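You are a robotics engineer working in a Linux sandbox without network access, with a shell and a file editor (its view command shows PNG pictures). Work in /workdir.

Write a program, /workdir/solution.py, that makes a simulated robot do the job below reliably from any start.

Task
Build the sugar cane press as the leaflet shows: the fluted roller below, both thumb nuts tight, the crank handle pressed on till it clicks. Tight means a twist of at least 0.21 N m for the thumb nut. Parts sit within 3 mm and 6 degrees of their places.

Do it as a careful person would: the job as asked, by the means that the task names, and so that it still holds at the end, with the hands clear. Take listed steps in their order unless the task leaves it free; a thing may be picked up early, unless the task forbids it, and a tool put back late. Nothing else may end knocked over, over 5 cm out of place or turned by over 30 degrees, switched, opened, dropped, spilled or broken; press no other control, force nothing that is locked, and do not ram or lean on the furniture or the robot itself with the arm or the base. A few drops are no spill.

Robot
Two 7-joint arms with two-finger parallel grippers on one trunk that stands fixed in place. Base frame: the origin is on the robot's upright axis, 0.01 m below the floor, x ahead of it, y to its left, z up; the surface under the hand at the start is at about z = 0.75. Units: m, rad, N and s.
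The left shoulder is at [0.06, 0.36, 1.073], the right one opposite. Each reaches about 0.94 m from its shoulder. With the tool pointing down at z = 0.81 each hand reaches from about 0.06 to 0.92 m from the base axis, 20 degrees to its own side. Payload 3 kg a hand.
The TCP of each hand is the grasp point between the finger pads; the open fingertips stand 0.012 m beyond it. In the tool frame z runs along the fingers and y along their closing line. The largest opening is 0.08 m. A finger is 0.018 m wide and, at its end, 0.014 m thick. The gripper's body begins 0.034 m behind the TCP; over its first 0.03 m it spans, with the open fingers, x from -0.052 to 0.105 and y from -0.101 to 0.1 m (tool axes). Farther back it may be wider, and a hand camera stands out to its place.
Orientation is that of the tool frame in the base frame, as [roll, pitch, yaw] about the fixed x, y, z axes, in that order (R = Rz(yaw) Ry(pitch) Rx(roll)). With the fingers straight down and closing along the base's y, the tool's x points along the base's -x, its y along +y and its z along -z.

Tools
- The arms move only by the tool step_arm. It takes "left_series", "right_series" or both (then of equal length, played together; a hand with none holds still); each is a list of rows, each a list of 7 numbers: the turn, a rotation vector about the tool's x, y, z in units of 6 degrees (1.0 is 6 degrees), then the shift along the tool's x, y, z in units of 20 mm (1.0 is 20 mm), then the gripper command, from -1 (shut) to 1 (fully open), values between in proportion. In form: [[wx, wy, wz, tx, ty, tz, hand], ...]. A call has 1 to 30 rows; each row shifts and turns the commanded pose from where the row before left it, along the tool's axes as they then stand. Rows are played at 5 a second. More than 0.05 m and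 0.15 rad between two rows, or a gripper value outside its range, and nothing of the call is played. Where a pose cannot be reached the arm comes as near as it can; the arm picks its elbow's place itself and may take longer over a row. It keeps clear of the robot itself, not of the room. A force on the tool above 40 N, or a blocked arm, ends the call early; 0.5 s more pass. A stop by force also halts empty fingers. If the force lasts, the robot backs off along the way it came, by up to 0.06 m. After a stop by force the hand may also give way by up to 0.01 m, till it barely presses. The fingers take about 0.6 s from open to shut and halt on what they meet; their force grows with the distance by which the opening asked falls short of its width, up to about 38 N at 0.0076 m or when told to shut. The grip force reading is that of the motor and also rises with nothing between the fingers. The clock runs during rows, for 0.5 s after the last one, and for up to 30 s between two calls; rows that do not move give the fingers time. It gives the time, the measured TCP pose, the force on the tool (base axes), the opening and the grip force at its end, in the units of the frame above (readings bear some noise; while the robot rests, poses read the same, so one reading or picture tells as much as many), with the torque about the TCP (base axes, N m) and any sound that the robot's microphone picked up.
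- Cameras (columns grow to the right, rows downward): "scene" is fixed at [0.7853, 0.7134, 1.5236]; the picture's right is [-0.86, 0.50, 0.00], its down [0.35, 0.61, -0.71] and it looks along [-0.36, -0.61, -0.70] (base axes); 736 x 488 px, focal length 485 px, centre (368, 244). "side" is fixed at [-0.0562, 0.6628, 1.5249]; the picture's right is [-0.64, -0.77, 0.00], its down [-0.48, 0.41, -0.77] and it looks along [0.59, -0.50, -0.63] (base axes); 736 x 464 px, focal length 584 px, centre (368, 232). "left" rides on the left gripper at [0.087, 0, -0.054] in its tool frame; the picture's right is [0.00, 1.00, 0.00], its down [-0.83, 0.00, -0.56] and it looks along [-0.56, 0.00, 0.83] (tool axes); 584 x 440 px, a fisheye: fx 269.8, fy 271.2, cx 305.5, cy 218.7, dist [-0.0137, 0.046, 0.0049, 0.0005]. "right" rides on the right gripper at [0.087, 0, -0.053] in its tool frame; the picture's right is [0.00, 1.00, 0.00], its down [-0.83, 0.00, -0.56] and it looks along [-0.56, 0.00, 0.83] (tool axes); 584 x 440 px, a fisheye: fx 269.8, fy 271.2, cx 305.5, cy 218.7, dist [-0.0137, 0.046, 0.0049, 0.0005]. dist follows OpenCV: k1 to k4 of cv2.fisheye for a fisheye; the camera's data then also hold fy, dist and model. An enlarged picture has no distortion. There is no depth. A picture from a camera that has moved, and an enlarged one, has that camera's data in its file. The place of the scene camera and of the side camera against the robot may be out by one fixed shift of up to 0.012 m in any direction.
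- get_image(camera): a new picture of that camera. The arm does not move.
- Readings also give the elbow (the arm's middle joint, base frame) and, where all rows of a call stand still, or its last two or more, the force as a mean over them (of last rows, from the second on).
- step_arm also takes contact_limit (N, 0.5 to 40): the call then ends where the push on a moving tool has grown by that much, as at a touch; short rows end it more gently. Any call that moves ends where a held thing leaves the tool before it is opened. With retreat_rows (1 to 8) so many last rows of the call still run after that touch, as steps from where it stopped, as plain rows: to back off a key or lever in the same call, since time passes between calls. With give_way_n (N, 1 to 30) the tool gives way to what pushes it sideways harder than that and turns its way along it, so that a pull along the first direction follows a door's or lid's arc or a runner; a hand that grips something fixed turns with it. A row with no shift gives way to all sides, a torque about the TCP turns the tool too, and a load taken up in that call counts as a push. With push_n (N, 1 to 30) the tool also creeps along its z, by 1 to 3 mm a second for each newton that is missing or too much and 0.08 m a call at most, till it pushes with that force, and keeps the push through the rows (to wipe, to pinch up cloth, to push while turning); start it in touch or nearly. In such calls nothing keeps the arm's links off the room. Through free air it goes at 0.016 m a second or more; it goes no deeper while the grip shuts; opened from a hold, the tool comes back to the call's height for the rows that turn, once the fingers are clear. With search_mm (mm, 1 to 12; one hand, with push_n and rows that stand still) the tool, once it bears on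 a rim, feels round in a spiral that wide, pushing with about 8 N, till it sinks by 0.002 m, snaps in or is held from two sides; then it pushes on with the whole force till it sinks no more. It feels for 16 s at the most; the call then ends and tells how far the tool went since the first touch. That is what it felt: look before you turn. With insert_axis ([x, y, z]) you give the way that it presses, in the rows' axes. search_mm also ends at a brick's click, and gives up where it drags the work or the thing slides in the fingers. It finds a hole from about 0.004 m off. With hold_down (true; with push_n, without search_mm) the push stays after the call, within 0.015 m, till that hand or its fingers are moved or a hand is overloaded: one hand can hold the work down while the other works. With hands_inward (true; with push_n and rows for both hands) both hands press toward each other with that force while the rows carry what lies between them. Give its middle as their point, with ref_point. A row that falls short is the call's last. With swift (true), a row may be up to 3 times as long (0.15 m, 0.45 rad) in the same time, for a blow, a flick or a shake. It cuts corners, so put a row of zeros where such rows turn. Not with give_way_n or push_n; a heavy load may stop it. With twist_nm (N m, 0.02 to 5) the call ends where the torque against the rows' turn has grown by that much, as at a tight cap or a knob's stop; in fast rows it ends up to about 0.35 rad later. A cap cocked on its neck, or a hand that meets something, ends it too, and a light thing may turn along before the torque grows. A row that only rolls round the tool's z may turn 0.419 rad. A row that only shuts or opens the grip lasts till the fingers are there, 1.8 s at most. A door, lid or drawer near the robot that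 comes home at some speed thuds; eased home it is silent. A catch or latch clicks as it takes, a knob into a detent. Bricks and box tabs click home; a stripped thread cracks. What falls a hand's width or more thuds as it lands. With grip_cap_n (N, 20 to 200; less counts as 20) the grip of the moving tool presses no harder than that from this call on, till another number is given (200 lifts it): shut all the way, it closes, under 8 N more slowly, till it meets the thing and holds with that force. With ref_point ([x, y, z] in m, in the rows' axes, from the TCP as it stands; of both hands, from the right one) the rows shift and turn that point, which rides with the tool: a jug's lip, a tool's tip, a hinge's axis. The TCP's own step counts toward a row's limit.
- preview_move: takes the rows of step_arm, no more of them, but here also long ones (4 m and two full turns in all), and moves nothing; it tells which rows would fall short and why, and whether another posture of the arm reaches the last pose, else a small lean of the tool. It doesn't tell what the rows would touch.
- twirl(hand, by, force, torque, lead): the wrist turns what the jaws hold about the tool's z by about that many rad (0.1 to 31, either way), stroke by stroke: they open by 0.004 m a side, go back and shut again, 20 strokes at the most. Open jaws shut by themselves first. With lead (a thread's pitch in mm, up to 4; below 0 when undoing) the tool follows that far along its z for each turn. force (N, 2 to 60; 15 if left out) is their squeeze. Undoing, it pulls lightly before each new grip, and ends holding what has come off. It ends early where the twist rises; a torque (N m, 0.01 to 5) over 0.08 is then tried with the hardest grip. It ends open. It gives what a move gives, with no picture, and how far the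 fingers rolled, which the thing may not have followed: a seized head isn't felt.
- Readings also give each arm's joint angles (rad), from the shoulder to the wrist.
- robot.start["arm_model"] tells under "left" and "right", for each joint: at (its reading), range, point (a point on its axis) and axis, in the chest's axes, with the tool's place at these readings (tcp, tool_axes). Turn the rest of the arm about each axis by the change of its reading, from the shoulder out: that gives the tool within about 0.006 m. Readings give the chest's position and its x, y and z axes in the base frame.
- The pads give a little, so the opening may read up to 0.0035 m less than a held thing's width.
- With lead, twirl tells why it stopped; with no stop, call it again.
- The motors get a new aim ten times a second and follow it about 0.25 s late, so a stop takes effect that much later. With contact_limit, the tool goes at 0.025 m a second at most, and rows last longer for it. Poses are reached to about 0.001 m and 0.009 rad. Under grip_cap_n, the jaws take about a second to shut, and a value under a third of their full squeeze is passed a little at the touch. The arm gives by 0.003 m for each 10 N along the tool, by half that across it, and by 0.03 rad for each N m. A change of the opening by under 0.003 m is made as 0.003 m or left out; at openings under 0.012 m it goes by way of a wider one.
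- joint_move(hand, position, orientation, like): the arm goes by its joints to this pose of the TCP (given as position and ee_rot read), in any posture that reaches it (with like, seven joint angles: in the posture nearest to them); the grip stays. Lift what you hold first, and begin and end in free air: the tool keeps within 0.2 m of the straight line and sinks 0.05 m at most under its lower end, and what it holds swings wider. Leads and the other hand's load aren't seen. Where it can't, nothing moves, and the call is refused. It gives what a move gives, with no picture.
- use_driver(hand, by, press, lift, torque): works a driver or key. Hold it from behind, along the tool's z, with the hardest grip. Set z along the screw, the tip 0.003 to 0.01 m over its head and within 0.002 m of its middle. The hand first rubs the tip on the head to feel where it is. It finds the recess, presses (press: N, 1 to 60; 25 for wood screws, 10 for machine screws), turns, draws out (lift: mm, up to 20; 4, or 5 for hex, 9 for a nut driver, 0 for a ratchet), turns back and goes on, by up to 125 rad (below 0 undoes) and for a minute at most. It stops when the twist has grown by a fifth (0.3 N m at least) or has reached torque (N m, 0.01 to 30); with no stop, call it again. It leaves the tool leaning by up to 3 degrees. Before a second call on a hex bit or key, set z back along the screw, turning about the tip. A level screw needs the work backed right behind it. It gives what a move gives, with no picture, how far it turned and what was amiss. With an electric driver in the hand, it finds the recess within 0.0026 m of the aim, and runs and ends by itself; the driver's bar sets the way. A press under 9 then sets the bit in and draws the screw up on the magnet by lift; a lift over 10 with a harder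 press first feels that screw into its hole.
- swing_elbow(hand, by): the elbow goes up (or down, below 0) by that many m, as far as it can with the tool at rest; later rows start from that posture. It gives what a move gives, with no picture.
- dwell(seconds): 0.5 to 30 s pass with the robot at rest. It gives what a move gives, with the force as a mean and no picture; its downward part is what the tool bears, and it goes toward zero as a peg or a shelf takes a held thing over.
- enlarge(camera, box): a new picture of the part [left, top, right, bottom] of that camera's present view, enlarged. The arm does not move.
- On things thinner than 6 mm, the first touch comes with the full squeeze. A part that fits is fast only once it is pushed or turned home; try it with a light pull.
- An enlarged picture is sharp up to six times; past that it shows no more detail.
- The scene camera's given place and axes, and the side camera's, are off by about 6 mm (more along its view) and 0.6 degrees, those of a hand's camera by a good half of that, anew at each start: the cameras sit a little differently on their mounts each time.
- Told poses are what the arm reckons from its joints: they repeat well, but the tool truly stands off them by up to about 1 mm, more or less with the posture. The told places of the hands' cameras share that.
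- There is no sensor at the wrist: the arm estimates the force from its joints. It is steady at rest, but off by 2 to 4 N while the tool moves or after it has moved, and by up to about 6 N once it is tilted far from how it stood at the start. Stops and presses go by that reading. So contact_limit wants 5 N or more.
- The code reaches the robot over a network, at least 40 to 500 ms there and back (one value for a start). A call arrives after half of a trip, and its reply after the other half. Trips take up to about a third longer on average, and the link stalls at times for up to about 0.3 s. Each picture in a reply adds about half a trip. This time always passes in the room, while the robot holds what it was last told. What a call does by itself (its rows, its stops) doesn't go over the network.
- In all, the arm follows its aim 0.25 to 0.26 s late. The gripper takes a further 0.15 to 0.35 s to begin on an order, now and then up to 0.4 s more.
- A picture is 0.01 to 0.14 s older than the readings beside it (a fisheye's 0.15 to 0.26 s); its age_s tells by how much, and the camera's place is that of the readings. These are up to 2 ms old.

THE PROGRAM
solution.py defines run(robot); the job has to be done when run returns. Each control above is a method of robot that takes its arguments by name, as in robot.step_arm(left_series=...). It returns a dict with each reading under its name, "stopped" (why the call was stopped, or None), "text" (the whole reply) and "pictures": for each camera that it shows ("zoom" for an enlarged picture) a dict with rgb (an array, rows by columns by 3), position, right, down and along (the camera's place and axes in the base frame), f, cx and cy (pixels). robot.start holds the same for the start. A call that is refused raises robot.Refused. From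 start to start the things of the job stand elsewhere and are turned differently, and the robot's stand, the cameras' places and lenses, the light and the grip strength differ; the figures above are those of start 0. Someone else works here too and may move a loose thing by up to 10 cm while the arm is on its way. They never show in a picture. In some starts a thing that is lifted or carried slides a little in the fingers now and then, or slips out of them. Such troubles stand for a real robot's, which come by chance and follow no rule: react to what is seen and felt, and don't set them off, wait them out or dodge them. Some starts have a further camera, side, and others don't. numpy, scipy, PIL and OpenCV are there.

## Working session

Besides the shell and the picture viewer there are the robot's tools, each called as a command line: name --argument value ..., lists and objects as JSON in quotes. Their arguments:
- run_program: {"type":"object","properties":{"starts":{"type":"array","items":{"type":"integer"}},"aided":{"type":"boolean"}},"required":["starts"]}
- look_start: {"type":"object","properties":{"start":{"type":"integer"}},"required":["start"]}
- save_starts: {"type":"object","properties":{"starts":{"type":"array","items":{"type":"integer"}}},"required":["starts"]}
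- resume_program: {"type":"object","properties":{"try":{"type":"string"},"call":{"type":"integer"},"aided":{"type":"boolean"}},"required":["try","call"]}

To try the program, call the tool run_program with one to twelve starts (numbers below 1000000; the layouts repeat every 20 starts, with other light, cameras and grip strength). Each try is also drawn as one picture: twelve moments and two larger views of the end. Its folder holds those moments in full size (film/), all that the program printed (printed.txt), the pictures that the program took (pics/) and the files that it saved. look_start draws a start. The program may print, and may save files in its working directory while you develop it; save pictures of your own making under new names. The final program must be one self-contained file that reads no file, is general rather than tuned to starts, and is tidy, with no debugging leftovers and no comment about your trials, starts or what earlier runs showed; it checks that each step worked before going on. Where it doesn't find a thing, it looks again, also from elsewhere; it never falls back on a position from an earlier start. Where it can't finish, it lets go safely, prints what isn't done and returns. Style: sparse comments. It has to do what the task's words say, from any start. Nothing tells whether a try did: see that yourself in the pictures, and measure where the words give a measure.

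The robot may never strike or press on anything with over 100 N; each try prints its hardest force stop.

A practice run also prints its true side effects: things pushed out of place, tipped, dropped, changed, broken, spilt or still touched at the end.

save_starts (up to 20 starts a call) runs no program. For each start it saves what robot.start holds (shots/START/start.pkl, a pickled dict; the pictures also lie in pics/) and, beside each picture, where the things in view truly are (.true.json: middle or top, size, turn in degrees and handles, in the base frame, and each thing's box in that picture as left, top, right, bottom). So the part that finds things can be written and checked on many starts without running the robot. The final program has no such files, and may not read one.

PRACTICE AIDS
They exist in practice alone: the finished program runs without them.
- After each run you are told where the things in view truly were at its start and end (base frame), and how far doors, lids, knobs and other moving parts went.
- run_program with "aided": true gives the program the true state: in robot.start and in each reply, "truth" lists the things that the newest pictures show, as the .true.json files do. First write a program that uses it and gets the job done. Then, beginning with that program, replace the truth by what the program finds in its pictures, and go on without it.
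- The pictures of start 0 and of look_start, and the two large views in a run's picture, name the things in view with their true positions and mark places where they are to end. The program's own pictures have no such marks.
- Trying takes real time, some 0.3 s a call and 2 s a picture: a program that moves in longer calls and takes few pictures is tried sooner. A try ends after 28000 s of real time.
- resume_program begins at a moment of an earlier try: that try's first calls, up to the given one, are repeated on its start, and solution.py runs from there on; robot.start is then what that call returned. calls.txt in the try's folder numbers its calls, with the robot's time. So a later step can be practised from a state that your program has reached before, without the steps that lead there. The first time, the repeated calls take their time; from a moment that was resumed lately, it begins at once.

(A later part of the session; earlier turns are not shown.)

```bash
cd /workdir && sed -n 420,884p src/e_task.py
```

```text
                       for way in endings for S in HALF_TURN if way.arm is not arm and way.hold.G[2, 2] < -0.999]
            for way in takings:
                way.cost += way.arm.postures([goal @ way.S @ way.hold.G])[1][0]
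            onward = min(takings, key=lambda way: way.cost, default=None)
            if onward and np.isfinite(onward.cost):
                found.append(Transfer(arm, hold, goal, 0 * UP, onward.cost, onward=onward))
        return found

    def transfers(self, part, endings):
        """Ways of picking the part up for one of the endings, the best first."""
        holds = list(dict.fromkeys(way.hold for way in endings))
        picks = [[part.T @ S @ hold.G for S in part.kind.symmetries] for hold in holds]
        costs = self.effort(picks) if holds else None

        def overlap(points):
            return -min(thing.distance(points, 0) for thing in self.things(part) if thing.model is not part.kind.rest)

        @functools.cache
        def approach(h, s):
            """The cost of the tight spots on the way to a grasp, the side to come from, and the opening."""
            T = picks[h][s]
            for n, opening in enumerate((holds[h].wide, holds[h].loose)):
                room = self.hand_clearance(T, opening, None)
                sides = [UP, unit(UP - T[:3, 2]), -T[:3, 2], unit(-T[:3, 2] * (2, 2, 1))] if room >= 2.2 * MM else []
                for k, away in enumerate(sides):
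                    way = (self.hand_clearance(pose(d * away) @ T, opening, None) for d in (0.015, 0.035, 0.06, 0.09))
                    least = min(room, *way)
                    lifted = np.vstack([part.points(4) + d * away for d in np.arange(0.01, 0.095, 0.01)])
                    if least >= 2.2 * MM and overlap(lifted) < max(overlap(part.points(4)), 1.5 * MM):
                        return 0.1 * (8 - least / MM + k + 6 * n), away, opening
            return None, None, None

        queue = [(way.cost + cost, False, k, holds.index(way.hold), s) for k, way in enumerate(endings)
                 for s, cost in enumerate(costs[self.arms.index(way.arm), holds.index(way.hold)]) if np.isfinite(cost)]
        heapq.heapify(queue)
        while queue:
            cost, checked, k, h, s = heapq.heappop(queue)
            extra, away, opening = approach(h, s)
            if checked:
                yield dataclasses.replace(endings[k], cost=cost, part=part, S=part.kind.symmetries[s],
                                          away=away, opening=opening, held=inv(holds[h].G))
            elif away is not None:
                heapq.heappush(queue, (cost + extra, True, k, h, s))

    def first_in_reach(self, choices):
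        """The cheapest of the transfers that the arms' own preview agrees to."""
        refused = list(self.shunned)
        for transfer in heapq.merge(*choices, key=lambda way: way.cost):
            arm, ends = transfer.arm, (transfer.grasp, transfer.goal @ transfer.hold.G)
            if len(refused) >= 10:
                break
            if any(arm is other and np.less(apart(T, bad), (0.02, 0.3)).all() for other, bad in refused for T in ends):
                continue
            note("  plan", arm.name, "stop" * transfer.stopover, "cost %.2f" % transfer.cost, "width", transfer.hold.width, *((arm.split(T) * np.r_[UNITS, 1 / DEG]).round() for T in ends))  #dev
            self.make_way(arm)
            near = pose(0.09 * transfer.away) @ ends[0]
            there = [*self.route(arm, arm.T, near), ends[0]]
            onward = [*self.route(arm, near, pose(transfer.back) @ ends[1], transfer.load), ends[1]]
            if arm.reaches(there + onward):
                return transfer
            refused.append((arm, ends[arm.reaches(there)]))
        return None

    def sighting(self, part, views, reach):
        """The part as the views show it within reach of where it lay."""
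        steps = grid(x=(reach, 0.0015), y=(reach, 0.0015), rz=(6 * DEG, 2 * DEG))
        T = sweep(part.model, part.T, views, steps, 0.002, self.screens(part))
        return likeness(part.kind, T, views, self.screens(part), part.usual, ON_TABLE if part.usual else STANDING)

    def lose(self, part, why="isn't where it was seen"):
        self.loose.remove(part)
        self.missed.append(part)
        return Setback(f"the {part.kind.name} {why}", part)

    def pick(self, transfer):
        """Looks at the part from two sides and takes it."""
        arm, part, hold, views = transfer.arm, transfer.part, transfer.hold, []

        def room(*poses):
            return min(self.hand_clearance(T, 0.08, None) for T in poses)

        for first in (True, False):
            T, close = (pose(height * transfer.away) @ transfer.grasp for height in (0.09, 0.055))
            if first:
                arm.opening = 0.08 if room(T) >= 4 * MM else transfer.opening
                sides = [T @ shift(y=y) for y in (0.04, -0.04, 0)]
                cramped = [9 * (room(T @ shift(y=y), T @ shift(y=y / 2)) < 0.008) for y in (0.04, -0.04)]
                self.travel(arm, sides[np.argmin(arm.postures(sides)[1] + [*cramped, 5])])
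            else:
                arm.move(*[T, close][:1 + (room(close) >= 4 * MM)], stride=0.02)
            views.append(arm.view(part.points(5), 0.015))
            seen = self.sighting(part, views[-1:], 0.009)
            note("  sighted", round(seen.score, 2), offset(part.T, seen.T) * UNITS)  #dev
            snap("pick", views[-1], seen)  #dev
            if seen.score < max(0.3, (0.48 if first else 0.4) - 0.07 * self.misses(part)):
                raise self.lose(part)
            views = views[-1:] if np.linalg.norm(seen.middle - part.middle) > 2 * MM else views
            part.T = seen.T
        part.T = fit(part.model, part.T, views, STANDING, 0.002, self.screens(part))[0]
        grasp = transfer.grasp
        if self.hand_clearance(grasp, transfer.opening, part) < MM:
            raise Setback(f"no room to take the {part.kind.name} this way")
        arm.grip(transfer.opening)
        arm.move(pose(0.04 * transfer.away) @ grasp)
        arm.feel(grasp, 9)
        if apart(arm.T, grasp)[0] < 3.5 * MM:
            arm.grip(0.0)
        note("  gripped", offset(grasp, arm.T) * UNITS, "width %.1f" % (arm.width / MM), arm.read("finger_force"))  #dev
        if not hold.fits(arm.width):
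            arm.grip(transfer.opening)
            arm.move(pose(0.09 * transfer.away) @ grasp, stride=0.02)
            raise self.lose(part)
        self.loose.remove(part)
        held = inv(arm.T) @ part.T @ transfer.S
        transfer.held, self.carried = shift(y=-(held @ hold.G)[1, 3]) @ held, transfer
        if transfer.away is not UP:
            arm.move(pose(0.09 * transfer.away) @ arm.T, stride=0.015)

    def see_in_hand(self, transfer, views):
        """Updates the held part's pose in the hand; it may have slid or swung between the pads."""
        arm, model, screens = transfer.arm, transfer.part.model, self.screens()
        axes = arm.T[:3, :3]
        fits = [fit(model, transfer.T, views, GRIPPED, 0.002, screens, axes)]
        for steps in (grid(x=(0.002, MM), z=(0.009, MM), ry=(2 * DEG, 2 * DEG)),
                      grid(x=(0.009, MM), z=(0.009, MM), ry=(16 * DEG, 2 * DEG))):
            slid = sweep(model, transfer.T, views, steps @ in_axes(axes).T, 0.0015, screens, arm.T[:3, 3])
            fits.append(fit(model, slid, views, GRIPPED, 0.002, screens, axes))
        k = np.argmax([score - doubt for (_, score, _), doubt in zip(fits, (0, 0.06, 0.18))])  #dev
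        note("  in hand", *(round(f[1], 2) for f in fits), offset(transfer.held, inv(arm.T) @ fits[k][0]) * UNITS, "SLID" * k)  #dev
        T, score, _ = fits[np.argmax([score - doubt for (_, score, _), doubt in zip(fits, (0, 0.06, 0.18))])]
        if score < 0.35:
            for v in views: snap("bad", v, Thing(model, T))  #dev
            raise Setback(f"the {transfer.part.kind.name} isn't seen in the hand")
        transfer.held = inv(arm.T) @ T

    def let_go(self, arm, opening):
        self.carried = None
        arm.grip(opening)
        arm.move(shift(z=0.05) @ arm.T)

    def put_down(self, transfer, goal):
        arm, part = transfer.arm, transfer.part
        self.bring(transfer, shift(z=0.03) @ goal)
        with contextlib.suppress(Setback):
            self.see_in_hand(transfer, [arm.view(carry(arm.T, transfer.load), 0.02)])
        above = shift(z=0.03) @ goal @ inv(transfer.held)
        if not arm.feel(above, 9) and part.kind is PLATE:
            arm.settle(above, transfer.held[None, :3, 3], 0.4 * MM)
        arm.feel(shift(z=-0.033) @ arm.T, 7)
        note("  put down", offset(goal, transfer.T) * UNITS)  #dev
        part.T, part.usual = goal, part.usual and transfer.away is UP and not transfer.stopover
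        self.loose.append(part)
        self.let_go(arm, transfer.opening)

    def put_back(self, transfer):
        """Sets the held part down as it lay: where it lay if it came straight up from there, else on a free spot."""
        part, T = transfer.part, transfer.part.T @ transfer.S
        for spot in self.free_spots(part, 1) if transfer.away is not UP else ():
            T = pose(spot) @ part.model.standing(pose(turn=T[:3, :3]))
        self.put_down(transfer, T)

    def hand_over(self, giving):
        taking, part = giving.onward, giving.part
        giver, taker = giving.arm, taking.arm
        route = self.route(giver, shift(z=0.12) @ giver.T, giving.goal @ inv(giving.held), giving.load)
        giver.move(*route, stride=0.025)
        self.see_in_hand(giving, [giver.view(carry(giver.T, giving.load), 0.02)])
        T = taker.frame @ inv(giver.frame) @ giving.T @ taking.S
        taker.opening = 0.04
        taker.move(T @ taking.hold.G @ shift(z=-0.12), T @ taking.hold.G @ shift(z=-0.04))
        seen, score, _ = fit(part.model, T, [taker.view(carry(T, part.model.point[::5]), 0.02)], ANCHORED, 0.004,
                             [hand_screen(giver.T, giver.width)])
        note("  handover", round(score, 2), offset(T, seen) * UNITS)  #dev
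        T = seen if score > 0.5 else T
        taker.grip(taking.hold.wide)
        if not taker.feel(T @ taking.hold.G, 9):
            taker.grip(0.0)
        note("  taken", taker.width, taker.force, giver.force)  #dev
        if not taking.hold.fits(taker.width):
            taker.grip(taking.hold.wide)
            taker.move(taker.T @ shift(z=-0.12))
            self.park(taker)
            raise Setback(f"the {part.kind.name} couldn't be handed over")
        taking.held, self.carried = inv(taker.T) @ T, taking
        part.T, taking.S = pose(part.middle, self.frame.T[:3, :3]), UPRIGHT
        giver.grip(giving.opening)
        giver.move(giver.T @ shift(z=-0.02), giver.T @ shift(z=-0.1), stride=0.02)
        self.park(giver)
        return taking

    def plans(self, parts, seat):
        """Choices of transfers: straight to the seat, by the other hand, by the table, or moving a neighbour."""
        endings = {part: self.endings(part, seat) for part in parts}
        yield [self.transfers(part, endings[part]) for part in parts]
        yield [self.transfers(part, self.handovers(part, endings[part])) for part in parts]
        yield [self.transfers(part, self.stopovers(part, endings[part])) for part in parts]
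        gaps = {other: other.distance(parts[0].points(5), 0.07) for other in self.loose if other is not parts[0]}
        for other in sorted(gaps, key=gaps.get):
            if gaps[other] < 0.07:
                yield [self.transfers(other, self.stopovers(other, self.endings(other, other.kind.seats[-1])))]

    def fetch(self, kind, seat):
        """Picks up a part so that it can go into the seat, taking a new grip on the way where needed."""
        for _ in range(7):
            if not self.at_hand(kind):
                self.search(kind)
            parts = self.at_hand(kind)
            parts = [part for part in parts if self.on_press(part.middle)] or parts
            transfer = next(filter(None, map(self.first_in_reach, self.plans(parts, seat))), None)
            self.shunned = [(transfer.arm, transfer.grasp)] if transfer else []
            if not transfer:
                dump(self, 100 + DEV["calls"])  #dev
                raise self.lose(parts[0], "can't be taken as it seems to lie")
            self.pick(transfer)
            if transfer.onward:
                return self.hand_over(transfer)
            if not transfer.stopover:
                return transfer
            self.put_down(transfer, transfer.goal)
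        raise Setback(f"no grip takes the {kind.name} to its seat")


class Assembly(Bench):
    def line_up(self, transfer, seat):
        """Sees the held part and the frame in the same pictures. Gives the seat's pose."""
        arm, points = transfer.arm, carry(transfer.arm.T, transfer.load)
        views = [arm.view(points, 0.02), arm.view(np.vstack([points, self.frame.points(20)]), 0.01)]
        self.see_in_hand(transfer, views)
        part = Thing(transfer.part.model, transfer.T)
        frame, score, _ = fit(FRAME, arm.frame, views, ANCHORED, 0.003, [part, *self.built])
        note("  frame", round(score, 2), offset(arm.frame @ seat, frame @ seat) * UNITS)  #dev
        for v in views: snap("line", v, part, Thing(FRAME, frame))  #dev
        return (frame if score > 0.4 else arm.frame) @ seat

    def insert(self, transfer, seat):
        """Lines the held part up and feels it into its guides. Gives the seat's pose."""
        arm, kind = transfer.arm, transfer.part.kind
        out, (far, near) = self.way_out(kind), kind.stages
        self.bring(transfer, pose(far * out) @ arm.frame @ seat)
        points = kind.model.point
        marks = [[0, 0, 0], [0, -0.015, 0]] if kind is CRANK else points[points[:, 2] < 2 * MM][::7]
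        goal = self.line_up(transfer, seat)
        arm.settle(pose(far * out) @ goal @ inv(transfer.held), carry(transfer.held, marks), 1.2 * MM, out)
        if arm.feel(pose((near - far) * out) @ arm.T, 9):
            arm.move(pose(0.004 * out) @ arm.T)
        for aside in (0, 0, 0.8 * MM, -0.8 * MM):
            goal = self.line_up(transfer, seat)
            tool = pose(aside * unit(np.cross(arm.T[:3, 1], out))) @ goal @ inv(transfer.held)
            home = self.frame.T @ seat @ inv(transfer.held)
            room, short = self.release_room(home, transfer.hold.loose, None, kind.short)
            if room < 0:
                raise Setback(f"the {kind.name} has shifted too far in the hand")
            arm.settle(pose(near * out) @ tool, carry(transfer.held, marks), kind.play, out)
            note("  settled", show(inv(goal) @ transfer.T), arm.force)  #dev
            end = pose(((short or -3 * MM) - (transfer.T - goal)[:3, 3] @ out) * out) @ arm.T
            for _ in range(3):
                arm.feel(end, 8)
                gap = (transfer.T - goal)[:3, 3] @ out
                note("  lowered", show(inv(goal) @ transfer.T), arm.force, "wanted", round(short / MM))  #dev
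                if gap < (kind.short if kind is NUT else short) + 2.5 * MM or gap > near - 9 * MM:
                    break
            if gap < kind.short + 2.5 * MM:
                return goal
            arm.move(pose((near - gap) * out) @ arm.T)
        raise Setback(f"the {kind.name} doesn't go in")

    def click_on(self, transfer, goal):
        """Presses the crank on till it snaps, then draws it back so that the roller sits midway."""
        arm, out = transfer.arm, self.way_out(CRANK)
        for force in (12, 19, 25, 30):
            reply = arm.play([arm.T] * 12, push_n=force, insert_axis=[*map(float, -out @ arm.T[:3, :3])])
            note("  pushed", force, show(inv(goal) @ transfer.T), arm.force)  #dev
            if clicked(reply):
                for _ in range(10):
                    depth, push = (goal - transfer.T)[:3, 3] @ out, arm.force @ out
                    if depth > 0.6 * MM and push > -3:
                        arm.play([pose((depth + max(push - 3, 0) * 0.3 * MM) * out) @ arm.T], pause=2)
                        note("  drawn back", show(inv(goal) @ transfer.T), arm.force)  #dev
                return
        raise Setback("the crank handle didn't click")

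    def seating(self, arm, part, seat):
        """How far the part sits from its seat, as a nudge in the press's axes, seen from above."""
        arm.opening = 0.08
        arm.rise(max(arm.T[2, 3] + 0.002, self.table + 0.21))
        home, screens = arm.frame @ seat, self.screens(part)
        views = [arm.view(carry(home, part.model.point[::5]), 0.025)]
        home = fit(FRAME, arm.frame, views, ANCHORED / 2, 0.003, [Thing(part.model, home), *screens[1:]])[0] @ seat
        T, score, _ = fit(part.model, home, views, RESTING, 0.003, screens)
        high = sweep(part.model, shift(z=0.018) @ home, views, grid(z=(0.015, MM)), MM, screens)
        high, rival, _ = fit(part.model, high, views, GUIDED, 0.002, screens)
        note("  seated", round(score, 2), show(inv(home) @ T), "high", round(rival, 2), show(inv(home) @ high))  #dev
        T = high if rival > score + 0.05 else T
        snap("seat", views[0], Thing(part.model, T))  #dev
        if max(score, rival) < 0.4:
            raise Setback(f"the {part.kind.name} isn't in its seat", part)
        return T, home

    def reach_for(self, poses, width, part=None):
        """Takes the hand that best reaches one of the tool poses to 5 cm above it. Gives the arm and the pose."""
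        choices = [(strain + 0.3 * np.linalg.norm(offset(arm.T, T)[:3]), arm, T)
                   for arm in self.arms for strain, T in zip(arm.postures(poses)[1], poses) if np.isfinite(strain)]
        for _, arm, T in sorted(choices, key=lambda choice: choice[0]):
            if self.release_room(T, width, part, 0)[0] >= 2 * MM:
                self.make_way(arm)
                T = arm.frame @ inv(self.frame.T) @ T
                if arm.reaches(self.route(arm, arm.T, T)):
                    arm.opening = width
                    self.travel(arm, shift(z=0.05) @ T)
                    return arm, T
        raise Setback("neither hand reaches the press")

    def press_home(self, part):
        """Pushes a part that has caught in its guides down with the fingertips. Gives the arm."""
        _, half_length, top = part.model.point.max(0)
        poses = [part.T @ shift(z=top + 0.016) @ S @ DOWN for S in HALF_TURN]
        arm, T = self.reach_for(poses, max(2 * half_length - 0.04, 0), part)
        arm.feel(shift(z=-0.006) @ T, 15)
        note("  pressed", offset(T, arm.T) * UNITS, arm.force)  #dev
        arm.move(shift(z=0.05) @ T)
        return arm

    def tighten(self, nut, seat):
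        """Runs the nut down and turns on till it resists with well over the twist asked for."""
        poses = [self.frame.T @ seat @ shift(z=0.016) @ rz(yaw * DEG) @ DOWN for yaw in range(0, 360, 30)]
        arm, T = self.reach_for(poses, 0.04, nut)
        seen, home = self.seating(arm, nut, seat)
        T = pose(home[:3, 3] + 0.0145 * UP, T[:3, :3])
        arm.opening = 0.04
        arm.move(shift(z=0.032) @ T)
        arm.settle(shift(z=0.032) @ T, [[0, 0, 0]], 0.3 * MM)
        arm.feel(shift(z=max((seen - home)[2, 3], 0) - 0.0315) @ arm.T, 9)

        def resists(angle, squeeze, torque):
            reply = arm.call("twirl", hand=arm.name, by=angle, force=squeeze, torque=torque, lead=1.0)
            note("  twirl", torque, reply.get("fingers rolled"), reply.get("strokes"), (arm.T - home)[:3, 3] / MM, arm.force)  #dev
            return "twist" in str(reply["stopped"])

        for _ in range(4):
            if resists(14, 20, 0.25):
                break
            arm.move(shift(z=(arm.T - T)[2, 3]) @ T)
        for torque in (0.36, 0.3, 0.25):
            arm.move(T)
            tight = resists(1.5, 60, torque)
            if tight:
                break
        arm.move(shift(z=0.05) @ arm.T)
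        if not tight or apart(*self.seating(arm, nut, seat))[0] > 2.5 * MM:
            raise Setback("the thumb nut isn't tight")

    def hang(self, crank, seat):
        """Brings the crank's handle straight down between the closing fingers."""
        hub = self.frame.T @ seat
        crank.T = hub @ ry(90 * DEG)
        poses = [hub @ shift(0, -0.055, -0.047) @ rz(90 * DEG) @ ry(-tilt * DEG) @ DOWN for tilt in (22, 30, 38)]
        poses += [hub @ shift(0, -0.06, -0.047) @ rz(-90 * DEG) @ ry(tilt * DEG) @ DOWN for tilt in (38, 45)]
        arm, T = self.reach_for(poses, 0.08)
        arm.feel(T, 9)
        for opening in (0.06, 0.042, 0.025, 0.04):
            arm.grip(opening)
            note("  hang", arm.width, arm.force, offset(T, arm.T) * UNITS)  #dev
        arm.opening = 0.08
        arm.move(arm.T @ shift(z=-0.06))
        views = [arm.view(crank.points(5), 0.025)]
        steps = grid(y=(0.003, MM), ry=(40 * DEG, 2 * DEG)) @ in_axes(self.frame.T[:3, :3]).T
        T = sweep(crank.model, crank.T, views, steps, 0.002, self.screens(crank), crank.T[:3, 3])
        T, score, _ = fit(crank.model, T, views, HINGED, 0.003, self.screens(crank), self.frame.T[:3, :3])
        note("  hung", round(score, 2), offset(crank.T, T) * UNITS)  #dev
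        snap("hang", views[0], Thing(crank.model, T))  #dev
        if score < 0.35 or apart(crank.T, T)[1] > 5 * DEG:
            raise Setback("the crank handle doesn't hang straight down")

    def place(self, kind, seat):
        """Takes a loose part of this kind and puts it into the seat."""
        transfer = self.fetch(kind, seat)
        part = Thing(kind.model, transfer.goal, kind)
        try:
            goal = self.insert(transfer, inv(self.frame.T) @ transfer.goal)
            if kind is CRANK:
                self.click_on(transfer, goal)
        except Setback:
            over_seat = np.linalg.norm((transfer.T - transfer.goal)[:2, 3]) < 0.01
            if transfer.holding or kind is CRANK or not over_seat:
                raise
        self.let_go(transfer.arm, 0.06 if kind is CRANK else transfer.hold.loose)
        if kind is not CRANK:
            seen, home = self.seating(transfer.arm, part, seat)
            if kind in (TALL, SHORT, PLATE) and 2 * MM < (seen - home)[2, 3] < kind.short + 4 * MM:
                seen, home = self.seating(self.press_home(part), part, seat)
            distance, angle = apart(seen, home)
            if distance > (9 if kind is NUT else 2.3) * MM or angle > 4 * DEG:
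                part.T = seen
                self.loose.append(part)
                raise Setback(f"the {kind.name} sits {distance / MM:.1f} mm off")
        return part

    def recover(self, lost):
        """Puts back what is held, clears the hands and finds what was lost."""
        transfer = self.carried
        if transfer and transfer.holding:
            self.put_back(transfer)
        elif transfer:
            lost, self.carried = Thing(transfer.part.model, transfer.T, transfer.part.kind), None
        for arm in self.arms:
            with contextlib.suppress(Setback):
                arm.rise(self.table + 0.25)
                arm.opening = 0.08
            if not lost:
                self.park(arm)
        if lost:
            self.search(lost.kind, lost.middle)

    def persist(self, step, *arguments):
        for tries_left in range(7, -1, -1):
            try:
                if self.carried:
                    raise Setback("a hand isn't free")
                return step(*arguments)
            except Setback as setback:
                note("SETBACK", setback)  #dev
                if DEV.get("drops") is not None and DROPS and tries_left < 4: raise  #dev
                if not tries_left:
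                    raise
                print(f"Trying again: {setback}.")
                with contextlib.suppress(Setback):
                    self.recover(setback.lost)

    def install(self, kind, seat):
        part = self.persist(self.place, kind, seat)
        self.built.append(part)
        if kind in (NUT, CRANK):
            self.persist(self.tighten if kind is NUT else self.hang, part, seat)

    def stand_clear(self):
        """Sets down what is held, on the spot if need be, and takes both hands away."""
        transfer = self.carried
        if transfer and transfer.holding:
            with contextlib.suppress(Setback):
                self.put_back(transfer)
        if self.carried and transfer.holding:
            with contextlib.suppress(Setback):
                transfer.arm.feel(shift(z=self.table - transfer.arm.T[2, 3]) @ transfer.arm.T, 7)
                self.let_go(transfer.arm, transfer.opening)
        for arm in self.arms:
            with contextlib.suppress(Setback):
                self.park(arm)


def clicked(reply):
    return any(word in str(reply.get("heard")) for word in ("snap", "click"))


def run(robot):
    job = Assembly(robot)
    steps = [(kind, seat) for kind in ORDER for seat in kind.seats]
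    try:
        job.persist(job.survey)
        while steps:
            job.install(*steps[0])
            del steps[0]
    except Exception as trouble:
        print(f"Giving up: {trouble}.")
    job.stand_clear()
    print(f"Not done: {', '.join(kind.name for kind, _ in steps)}." if steps else "The press is built.")
```

```bash
cd /workdir && cat src/b_parts.py src/d_arm.py
```

```text
# ---------------------------------------------------------------- the kit (mm)
# Press axes: x from the feed plate to the back, y from the crank along the rollers, z up from the table.

SIGNS = list(itertools.product((1, -1), repeat=2))


def frame_solids():
    solids = [box(-79.9, 79.9, -94.9, 94.9, 0, 8, 3)]
    for a, b in SIGNS:
        solids += [disc(67 * a, 82 * b, 4.5, 8, 9.5), box(13.15 * a, 26.9 * a, 60.03 * b, 69.97 * b, 8, 157.3, 1.1),
                   box(-46 + 3.25 * a, -46 + 7.3 * a, 45.1 * b, 58.95 * b, 8, 99.8)]
    saddle = [(8, -19), (79.9, -19)] + arc(79.9, 0, 7.35, 270, 90, 15) + [(79.9, 19), (8, 19)]
    for a in (1, -1):
        solids += [disc(20 * a, 65 * a, 3, 157.3, 180, 1), box(66.7 * a, 71.3 * a, -30, 30, 8, 13.5, 0.5),
                   Prism([saddle], 54 * a, 76 * a, axis=1),
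                   box(-49.25, -42.75, 54 * a, 58.95 * a, 8, 96.1), box(-49.25, -42.75, 45.1 * a, 54 * a, 8, 56)]
    return solids


def block_solids(height, saddle):
    top = arc(0, height, 7.37, 360, 180, 15) if saddle else []
    core = [(-12.55, 0)] + arc(0, 0, 7.37, 180, 0, 15) + [(12.55, 0), (12.55, height)] + top + [(-12.55, height)]
    cheeks = [box(12.55 * a, 19 * a, 5.7 * b, 11 * b, 0, height, 0.87) for a, b in SIGNS]
    return [Prism([[(z, x) for x, z in core[::-1]]], -11, 11, axis=1)] + cheeks


def roller_solids(radius, reach):
    return [shaft(radius, -39.4, 39.4, bevel=0.5), shaft(11, -52, 52, bevel=1), shaft(6.9, -reach, 76, bevel=0.5)]


FRAME = Model(frame_solids())
LONG_END = Model([shaft(6.9, -96, -76), shaft(4.8, -111, -96, bevel=1)], 1.03)
ROLLER_REST = Model([box(-43, 43, -37, 37, -31.2, -18.2)])
PLATE_REST = Model([box(-25, 25, -45, 45, -6, 0, 0.5)] + [box(3 * a, 12 * a, -45, 45, 0, 18, 1) for a in (1, -1)])
LEAFLET = Model([Prism([[(0, -96), (265, 53), (0, 96)]], -210, 210, axis=1)], 6.1)
SURROUNDINGS = Model([box(420, 520, -720, 900, 0, 900), box(-700, 420, -720, -620, 0, 900),
                      box(-250, 420, 630, 900, 0, 120)], 20)
BENCH_TOP = np.array([(-0.25, -0.62), (0.42, 0.63)])

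HALF_TURN = [np.eye(4), rz(np.pi)]
TILTS = (0, 7, -7, 14, -14, 22, -22, 30, -30, 38, -38)
STEEP = (0, 12, -12, 24, -24, 36, -36, 48, -48)
ALL_ROUND = (*range(0, 360, 18), 45, 135, 225, 315)


def flipped(symmetries, height):
    return symmetries + [S @ shift(z=height * MM) @ rx(np.pi) for S in symmetries]


class Hold:
    """The tool's pose G in a part's axes, the part's width there, and the openings to take it and to let it go."""

    def __init__(self, G, width, cost, spare=0.016):
        self.G, self.width, self.cost = G, width, cost
        self.wide, self.loose = min(max(width + spare, 0.024), 0.08), min(max(width + 0.007, 0.013), 0.08)

    def fits(self, width):
        return max(self.width - 4.5 * MM, 0.8 * MM) < width < self.width + 2 * MM


def holds(points, across, width, tilts=TILTS, cost=0.0):
    """Holds at the points (the best first) with the fingers closing along x or y, tilted about that line."""
    yaws = {"x": (90, 270), "y": (0, 180)}[across]
    turns = [rz(yaw * DEG) @ ry(tilt * DEG) @ DOWN for yaw in yaws for tilt in tilts]
    return [Hold(pose(np.multiply(point, MM)) @ turn, width * MM, cost + 0.1 * ((k + 1) // 2) ** 2)
            for k, point in enumerate(points) for turn in turns]


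def holds_round(middle, size, across, cost=0.0):
    """Holds on a block with the fingers closing along one axis (0 to 2), at its faces and at its edges."""
    line, u, v = np.roll(np.eye(3), -across, 0)
    found = []
    for out in (u, -u, v, -v, u + v, u - v, v - u, -u - v):
        at_face = out @ out == 1
        insets, tilts = ((8, 0), (0, 18, -18, 36, -36)) if at_face else ((3,), (0, 9, -9, 27, -27, 45, -45))
        for inset, tilt, y in itertools.product(insets, tilts, (line, -line)):
            z = spin(tilt * DEG * line) @ unit(-out)
            G = pose((middle + out * (np.divide(size, 2) - inset)) * MM, np.c_[np.cross(y, z), y, z])
            found.append(Hold(G, size[across] * MM, cost + 0.03 * (8 - inset)))
    return found


class Kind:
    """A sort of part.

    seats: its places in the press. faces: (turn, yaw period) of the ways it can lie, the usual one first.
    fitting, moving: the holds for putting it into its seat, and for setting it down elsewhere or on another face.
    stages: heights over the seat at which it is lined up. play: how nearly it has to be lined up.
    short: how far from its seat it may be let go, to slide or be turned home.
    rest: what it usually lies on, and raised: by how much that lifts it.
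    """

    def __init__(self, name, model, symmetries, seats, faces, fitting, moving, stages,
                 play=0.35, short=0, rest=None, raised=0):
        self.name, self.model, self.symmetries, self.rest = name, model, symmetries, rest
        self.seats = [pose(np.array(seat) * MM) for seat in seats]
        self.faces = [(model.standing(turn), period * DEG) for turn, period in faces]
        self.fitting, self.moving, twins = fitting, [], np.zeros((1, 4, 4))
        for hold in moving:
            if np.abs(twins - hold.G).max((1, 2)).min() > 1e-4:
                self.moving.append(hold)
                twins = np.vstack([twins, np.array(symmetries) @ hold.G])
        self.stages, self.play, self.short, self.raised = np.array(stages) * MM, play * MM, short * MM, raised * MM


UPRIGHT, ON_SIDE, ON_END, UPTURNED = np.eye(4), rx(np.pi / 2), ry(np.pi / 2), rx(np.pi)
ROLLED = [ry(angle * DEG) for angle in range(0, 360, 15)]

PAN = Kind(
    "juice pan",
    Model([Prism([rounded(64.8, 40.6, 8), rounded(63.8, 39.6, 7)[::-1]], 3, 27.7),
           Prism([rounded(64.8, 40.6, 8)], 0, 3, bevel=3)]),
    HALF_TURN, seats=[(0, 0, 8)], faces=[(UPRIGHT, 180)],
    fitting=[hold for x in (63.6, -63.6) for hold in holds([(x, y, 22) for y in (0, 12, -12)], "x", 3)],
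    moving=holds([(x, 39.4, 22) for x in (0, 22, -22, 44, -44)], "y", 3)
    + holds([(63.6, y, 22) for y in (0, 20, -20)], "x", 3),
    stages=(105, 14), play=0.6)
FLUTED = Kind(
    "fluted roller", Model(roller_solids(23.7, 96) + [shaft(4.8, -111, -96, bevel=1)], 1.53),
    ROLLED, seats=[(0, 0, 79.6)], faces=[(UPRIGHT, 360)],
    fitting=holds([(0, y, 2) for y in (-2, -8, 6)], "x", 47.4),
    moving=holds([(0, y, 2) for y in (-2, -16, 14, -30, 30)], "x", 47.4, STEEP),
    stages=(95, 18), play=0.7, rest=ROLLER_REST, raised=7.5)
SMOOTH = Kind(
    "smooth roller", Model(roller_solids(24, 76), 1.53),
    [S @ roll for S in HALF_TURN for roll in ROLLED], seats=[(0, 0, 132.6)], faces=[(UPRIGHT, 180)],
    fitting=holds([(0, y, 2) for y in (0, -7, 7)], "x", 48),
    moving=holds([(0, y, 2) for y in (0, 15, 30)], "x", 48, STEEP),
    stages=(42, 18), play=0.7, rest=ROLLER_REST, raised=7.2)
TALL = Kind(
    "tall block", Model(block_solids(53, True), 1.03),
    flipped(HALF_TURN, 53), seats=[(0, 65, 80), (0, -65, 80)], faces=[(UPRIGHT, 180), (ON_SIDE, 180), (ON_END, 180)],
    fitting=holds([(0, 0, 48)], "y", 22),
    moving=[hold for k in range(3) for hold in holds_round((0, 0, 26.5), (38, 22, 53), k, 0.5 * (k == 2))],
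    stages=(106, 82), short=26)
SHORT = Kind(
    "short block", Model(block_solids(23.6, False), 1.03),
    HALF_TURN, seats=[(0, 65, 133), (0, -65, 133)],
    faces=[(UPRIGHT, 180), (ON_SIDE, 360), (ON_END, 360), (UPTURNED, 180)],
    fitting=holds([(0, 0, 26)], "y", 22),
    moving=[hold for k in range(3) for hold in holds_round((0, 0, 11.8), (38, 22, 23.6), k, 0.5 * (k == 2))],
    stages=(53, 29), short=16)
BRIDGE = Kind(
    "top bridge",
    Model([Prism([rect(-28, 28, -80, 80), arc(20, 65, 3.85)[::-1], arc(-20, -65, 3.85)[::-1]], 0, 8),
           box(-7, 7, -29.8, 29.8, 8, 26, 2.5)], 1.53),
    HALF_TURN, seats=[(0, 0, 157.3)], faces=[(UPRIGHT, 180), (UPTURNED, 180)],
    fitting=holds([(0, 0, 25)], "x", 14),
    moving=holds([(0, 0, 25), (0, 18, 25)], "x", 14, STEEP) + holds([(0, 0, 25)], "y", 59.6)
    + holds([(0, 45, 14)], "x", 56, STEEP, 0.5) + holds([(0, y, 1) for y in (0, 20, 45)], "x", 56, np.add(TILTS, 180)),
    stages=(38, 27))
NUT = Kind(
    "thumb nut", Model([disc(0, 0, 13.9, 6.5, 20.2, 2), disc(0, 0, 8.9, 0, 6.5)], 1.03, rough=0.65),
    [rz(angle * DEG) for angle in range(0, 360, 15)], seats=[(20, 65, 165.3), (-20, -65, 165.3)],
    faces=[(UPRIGHT, 1), (UPTURNED, 1), (ON_SIDE, 360), (rx(53 * DEG), 360)],
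    fitting=holds([(0, 0, 16)], "x", 27.8, TILTS[:7])[:7],
    moving=holds_round((0, 0, 11.35), (27.8, 15, 23.7), 0) + holds_round((0, 0, 10.1), (24, 24, 20.2), 2, 0.2)[:2],
    stages=(30, 19), short=7)
PLATE = Kind(
    "feed plate",
    Model([Prism([rect(-52, 52, 0, 100), arc(20, 50.2, 14)[::-1], arc(-20, 50.2, 14)[::-1]], -2.5, 2.5, axis=0)], 1.03),
    flipped(HALF_TURN, 100), seats=[(-46, 0, 56)], faces=[(UPRIGHT, 180), (ON_END, 180)],
    fitting=holds([(0, 0, 100)], "x", 5),
    moving=[Hold(shift(10.9 * MM, 0, 0.05) @ ON_END @ rz(np.pi) @ DOWN, 11.5 * MM, 0, 0.014)],
    stages=(62, 49), short=28, rest=PLATE_REST, raised=6)
CRANK = Kind(
    "crank handle",
    Model([shaft(12, -26, 0, bevel=1), box(0, 58, -26, -20, -8, 8, 0.8), shaft(12, -70, -26, x=50, bevel=4)], 1.03),
    [np.eye(4)], seats=[(0, -95, 79.6)], faces=[(UPRIGHT, 360), (UPTURNED, 360)],
    fitting=holds([(50, -50, 3)], "x", 24) + holds([(50, -50, -3)], "x", 24, np.add(TILTS, 180)),
    moving=holds([(50, -48, 5), (0, -7, 5)], "x", 24) + holds([(50, -48, -5), (0, -7, -5)], "x", 24, np.add(TILTS, 180))
    + holds([(50, -45, 5), (50, -45, -5)], "y", 50, ALL_ROUND), stages=(31, 20))
ORDER = [PAN, FLUTED, TALL, SMOOTH, SHORT, BRIDGE, NUT, PLATE, CRANK]
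SURE = 0.55


class Thing:
    """A model in its place; for a part also how clearly it was seen there, and whether it lies in its usual way."""

    def __init__(self, model, T, kind=None, score=1.0, usual=False):
        self.model, self.T, self.kind, self.score, self.usual = model, T, kind, score, usual

    @property
    def middle(self):
        return carry(self.T, self.model.middle)

    @property
    def bottom(self):
        return self.points()[:, 2].min()

    def points(self, every=1):
        return carry(self.T, self.model.point[::every])

    def distance(self, points, reach):
        return self.model.distance(carry(inv(self.T), points), reach)

    def hides(self, points, eye):
        return self.model.hides(carry(inv(self.T), points), carry(inv(self.T), eye))

    def cuts(self, other, slack=1.5 * MM):
        inside = np.vstack([self.middle + (self.points(3) - self.middle) * share for share in (0.2, 0.6, 1)])
        return other.distance(inside, 0) < -slack

    def overlaps(self, other):
        return self.cuts(other) or other.cuts(self) or np.linalg.norm(self.middle - other.middle) < 0.02


# ---------------------------------------------------------------- the gripper (mm, tool axes)

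def finger_solids(width, grown=0.0):
    g, y = grown, width / MM / 2
    loop = [(y, 12 + g), (y, -6.5 - g), (y + 9 - g, -7.5 - g), (y + 11 - g, -34), (y + 25.5 + g, -34),
            (y + 25.5 + g, -22), (y + 14.5 + g, -6), (y + 14.5 + g, 12 + g)]
    return [Prism([outline], -9.3 - g, 9.3 + g, axis=0) for outline in (loop, [(-u, v) for u, v in loop[::-1]])]


def lattice(x0, x1, y0, y1, z0, z1, step):
    """Points over the faces of a box."""
    axes = [np.linspace(a, b, int(np.ceil((b - a) / step)) + 1) for a, b in ((x0, x1), (y0, y1), (z0, z1))]
    points = np.stack(np.meshgrid(*axes), -1).reshape(-1, 3)
    return points[((points == points.min(0)) | (points == points.max(0))).any(1)] * MM


HAND_BODY = np.vstack([
    lattice(-20, 20, -101, 101, -46, -34, 5), lattice(-24, 24, -101, 101, -70, -58, 12),
    lattice(-30, 30, -101, 101, -125, -85, 14), lattice(-52, -28, -22, 22, -79, -45, 6),
    carry(shift(0.088, 0, -0.0655) @ ry(-34.4 * DEG), lattice(-12.5, 12.5, -11.5, 11.5, -12.5, 12.5, 5)),
    carry(shift(0.052, 0, -0.080) @ ry(-24 * DEG), lattice(-28, 28, -5, 5, -5, 5, 5)),
    [(x * MM, y * MM, -z * MM) for z in range(105, 260, 12) for x, y in arc(0, 0, 45, end=345, step=15)],
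    carry(rz(45 * DEG), lattice(40, 90, -28, 28, -140, -105, 12))])

# Middles of spheres that cover the wrist and forearm: toward the elbow, and along the wrist's axis.
FOREARM = np.array([(0, -8), (0, 22), (0, 52), (0, 82),
                    (45, 82), (90, 76), (135, 66), (180, 45), (220, 10), (270, 0)]) * MM
FOREARM_RADIUS = 0.052


def finger_points(width):
    pad = np.vstack([lattice(-9, 9, 0, 14.5, -6.5, 12, 4), lattice(-10, 10, 14, 20, -15, -14, 4),
                     lattice(-10.5, 10.5, 12, 25.5, -34, -22, 5)]) + [0, width / 2, 0]
    return np.vstack([pad, pad * [1, -1, 1]])


def hand_screen(T, width):
    """The parts of the hand that hide things from its camera."""
    return Thing(Model(finger_solids(width, 1.5) + [box(-20, 20, -101, 101, -90, -34.5)], 50), T)


# ---------------------------------------------------------------- an arm

class Setback(Exception):
    """A step that didn't work and may be tried again; lost is a part that isn't where it was thought to be."""

    def __init__(self, message, lost=None):
        super().__init__(message)
        self.lost = lost


class Arm:
    def __init__(self, robot, name, state):
        self.robot, self.name, self.state = robot, name, state
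        self.sign = 1 if name == "right" else -1
        self.opening = 0.08
        self.mount, self.frame = np.zeros(6), None
        self.lens = robot.start["pictures"][name]
        axes = np.c_[self.lens["right"], self.lens["down"], self.lens["along"]]
        self.camera = inv(self.T) @ pose(self.lens["position"], axes)
        model = robot.start["arm_model"][name]
        chest = pose(robot.start["chest position"], np.array(robot.start["chest axes"]).T)
        self.rest, self.limits = np.array(model["at"]), np.array(model["range"]).T
        self.pivots, self.axes = carry(chest, model["point"]), unit(np.array(model["axis"]) @ chest[:3, :3].T)
        self.rest_tool = chest @ pose(model["tcp"], np.array(model["tool_axes"]).T)

    def read(self, key):
        return np.array(self.state[f"{self.name}_{key}"], float)

    @property
    def T(self):
        return pose(self.read("position"), Rotation.from_euler("xyz", self.read("ee_rot")).as_matrix())

    @property
    def width(self):
        return float(self.read("width"))

    @property
    def force(self):
        return self.read("mean force" if f"{self.name}_mean force" in self.state else "wrist_force")

    def call(self, control, **arguments):
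        try:
            reply = getattr(self.robot, control)(**arguments)
        except self.robot.Refused as refusal:
            raise Setback(f"{control} was refused: {refusal}") from None
        if f"{self.name}_position" in reply:
            self.state.clear()
            self.state.update(reply)
        return reply

    def azimuth(self, point):
        return np.arctan2(point[1] - self.pivots[0, 1], point[0] - self.pivots[0, 0])

    def split(self, T):
        """A tool pose as place, lean from straight down, and yaw counted within the wrist's range."""
        axis = np.cross([0, 0, -1], T[:3, 2])
        lean = unit(axis) * np.arctan2(np.linalg.norm(axis), -T[2, 2])
        middle = self.azimuth(T[:3, 3]) - self.sign * self.limits[:, 6].mean()
        yaw = heading(spin(-lean) @ T[:3, :3] @ DOWN[:3, :3])
        return np.r_[T[:3, 3], lean, middle + (yaw - middle + np.pi) % (2 * np.pi) - np.pi]

    @staticmethod
    def join(x):
        return pose(x[:3], spin(x[3:6])) @ rz(x[6]) @ DOWN

    def chain(self, angles):
        turn, place = np.tile(np.eye(3), (len(angles), 1, 1)), np.zeros((len(angles), 3))
        pivots, axes = [], []
        for pivot, axis, change in zip(self.pivots, self.axes, (angles - self.rest).T):
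            pivots.append(turn @ pivot + place)
            axes.append(turn @ axis)
            turn = turn @ spin(change[:, None] * axis)
            place = pivots[-1] - turn @ pivot
        tcp = turn @ self.rest_tool[:3, 3] + place
        return np.stack(pivots, 1), np.stack(axes, 1), tcp, turn @ self.rest_tool[:3, :3]

    def postures(self, poses):
        """For each tool pose: joint angles, their strain (infinite out of reach) and points along the forearm."""
        poses = np.array(poses)
        angles = np.tile([0, 0.3, 0, 1.9, 0, 1.0, 0], (len(poses), 1))
        angles[:, 0] = [self.sign * self.azimuth(T[:3, 3]) for T in poses]
        angles[:, 6] = angles[:, 0] - [self.sign * self.split(T)[6] for T in poses]
        low, high = self.limits[0] + [0.1, 0.1, 0.1, 0.44, 0.1, 0.1, 0.1], self.limits[1] - 0.06
        ease = np.array([1, 1, 0.3, 1, 1, 1, 1])
        for _ in range(40):
            pivots, axes, tcp, turn = self.chain(angles)
            error = np.c_[poses[:, :3, 3] - tcp, 0.3 * spin_of(poses[:, :3, :3] @ turn.transpose(0, 2, 1))]
            J = np.concatenate([np.cross(axes, tcp[:, None] - pivots), 0.3 * axes], 2) * ease[:, None]
            step = (J @ np.linalg.solve(J.transpose(0, 2, 1) @ J + 2e-4 * np.eye(6), error[..., None]))[..., 0] * ease
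            angles = np.clip(angles + step / np.maximum(1, np.abs(step).max(1, keepdims=True) / 0.3), low, high)
        room = np.minimum(angles - low, high - angles)
        strain = (np.maximum(0, 1 - room / 0.3) ** 2).sum(1) + 3 * np.maximum(0, 0.5 - angles[:, 5])
        strain[np.linalg.norm(error, axis=1) > 0.002] = np.inf
        forearm = np.stack([unit(pivots[:, 3] - pivots[:, 5]), self.sign * axes[:, 5]], 1)
        return angles, strain, pivots[:, 5:6] + FOREARM @ forearm

    def course(self, goals, stride, turn, start=None, eased=True):
        """Poses, one to a row, along straight legs through the goals."""
        corners = np.array([self.split(T) for T in [self.T if start is None else start, *goals]])
        poses = []
        for a, b in zip(corners, corners[1:]):
            leg = b - a
            if abs(leg[6]) > 2 * np.pi - 0.4:
                leg[6] -= 2 * np.pi * np.sign(leg[6])
            length = max(np.linalg.norm(leg[:3]) / stride, (np.linalg.norm(leg[3:6]) + abs(leg[6])) / turn, 1e-6)
            pace = np.ones(int(np.ceil(length)))
            if eased and stride * length > 0.012:
                pace = np.r_[0.35, pace, 0.35]
            poses += [self.join(a + t * leg) for t in np.cumsum(pace) / pace.sum()]
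        return poses

    def rows(self, poses):
        steps = [inv(A) @ B for A, B in zip([self.T, *poses], poses)]
        hand = float(np.clip(self.opening / 0.04 - 1, -1, 1))
        return [[*map(float, spin_of(S[:3, :3]) / (6 * DEG)), *map(float, S[:3, 3] / 0.02), hand] for S in steps]

    def reaches(self, goals):
        rows = self.rows(self.course(goals, 0.3, 1.3, eased=False))
        try:
            return "fall short" not in self.call("preview_move", **{self.name + "_series": rows[:30]})["text"]
        except Setback:
            return False

    def play(self, poses, pause=0, **options):
        rows = self.rows(poses + poses[-1:] * pause)
        for k in range(0, len(rows), 30):
            reply = self.call("step_arm", **{self.name + "_series": rows[k:k + 30]}, **options)
            if reply["stopped"]:
                break
        return reply

    def move(self, *goals, stride=0.04, eased=True):
        stopped = self.play(self.course(goals, stride, 0.14, eased=eased), pause=1)["stopped"]
        distance, angle = apart(self.T, goals[-1])
        if stopped or distance > 0.008 or angle > 0.04:
            raise Setback(f"the {self.name} hand didn't arrive ({stopped or 'out of reach'})")

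    def rise(self, height):
        if self.T[2, 3] < height - MM:
            self.move(shift(z=height - self.T[2, 3]) @ self.T)

    def swing(self, goal):
        """Goes to the goal through free air, into the arm's usual posture."""
        try:
            self.call("joint_move", hand=self.name, position=goal[:3, 3].tolist(),
                      orientation=Rotation.from_matrix(goal[:3, :3]).as_euler("xyz").tolist(),
                      like=self.postures([goal])[0][0].tolist())
        except Setback:
            self.move(goal)

    def feel(self, goal, limit):
        """Goes slowly toward the goal. Tells whether a touch stopped it."""
        return bool(self.play(self.course([goal], 0.004, 0.03, eased=False), contact_limit=limit)["stopped"])

    def grip(self, opening, **options):
        self.opening = opening
        self.play([self.T], pause=2, **options)

    def settle(self, goal, marks, tolerance, axis=(0, 0, 1)):
        """Brings the marks (tool axes) to where the goal has them, across the axis; a wiggle frees stuck joints."""
        if np.greater(apart(self.T, goal), (0.012, 0.07)).any():
            self.feel(goal, 9)
        for k in range(24):
            miss = carry(goal, marks) - carry(self.T, marks)
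            along = miss @ axis
            across = np.linalg.norm(miss - np.outer(along, axis), axis=1).max()
            if across < tolerance * (1 + k / 16) and abs(along.mean()) < MM:
                if k > 5: note("  settle tries", k, round(across / MM, 2))  #dev
                return
            step = offset(self.T, goal) / min(k + 1, 3)
            aside = np.cross(axis, [np.cos(2.4 * k), np.sin(2.4 * k), np.sin(2.4 * k)])
            wiggle = np.r_[3 * MM * (axis + aside), 0, 0, 0.02 * (-1) ** k]
            if self.play([nudged(self.T, step + t * wiggle) for t in (1, 0.6, 0.25, 0)])["stopped"]:
                raise Setback("the hand was stopped while lining up")

    def aim(self, target, distance, yaw, slant, off_axis=15 * DEG):
        """The tool pose whose camera sees the target from this distance and slant, clear of the fingers."""
        pitch = np.arctan2(-self.camera[0, 2], self.camera[2, 2]) - slant - off_axis
        turn = (rz(yaw) @ ry(pitch) @ DOWN)[:3, :3]
        eye = target - distance * carry(rz(yaw), [np.sin(slant), 0, -np.cos(slant)])
        return pose(eye - turn @ self.camera[:3, 3], turn)

    def view(self, points=None, margin=0.0):
        """An enlarged picture that takes in the points, or else all that lies clear of the fingers."""
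        low, high = np.array([-0.62, -0.95]), np.array([0.62, 0.29])
        if points is not None:
            local = carry(inv(self.T @ self.camera @ pose(self.mount[:3], spin(self.mount[3:]))), points)
            depth = np.maximum(local[:, 2:], 0.03)
            low = np.clip(((local[:, :2] - margin) / depth).min(0), -1.0, 0.7)
            high = np.clip(((local[:, :2] + margin) / depth).max(0), low + 0.1, 1.0)
            spare = np.maximum(0.36 - (high - low), 0) / 2
            low, high = low - spare, high + spare
        corners = np.array([low, [high[0], low[1]], [low[0], high[1]], high])
        radius = np.linalg.norm(corners, axis=1, keepdims=True)
        if self.lens.get("model") == "fisheye":
            angle = np.arctan(radius)
            radius = angle * (1 + sum(k * angle ** (2 * n + 2) for n, k in enumerate(self.lens["dist"])))
        u, v = (unit(corners) * radius * self.lens["f"] + [self.lens["cx"], self.lens["cy"]]).T
        height, width = self.lens["rgb"].shape[:2]
        edges = np.clip([max(u[0], u[2]), max(v[0], v[1]), min(u[1], u[3]), min(v[2], v[3])], 0, [width, height] * 2)
        picture = self.call("enlarge", camera=self.name, box=[int(round(e)) for e in edges])["pictures"]["zoom"]
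        return View(picture, self.mount, hand_screen(self.T, self.width))
```

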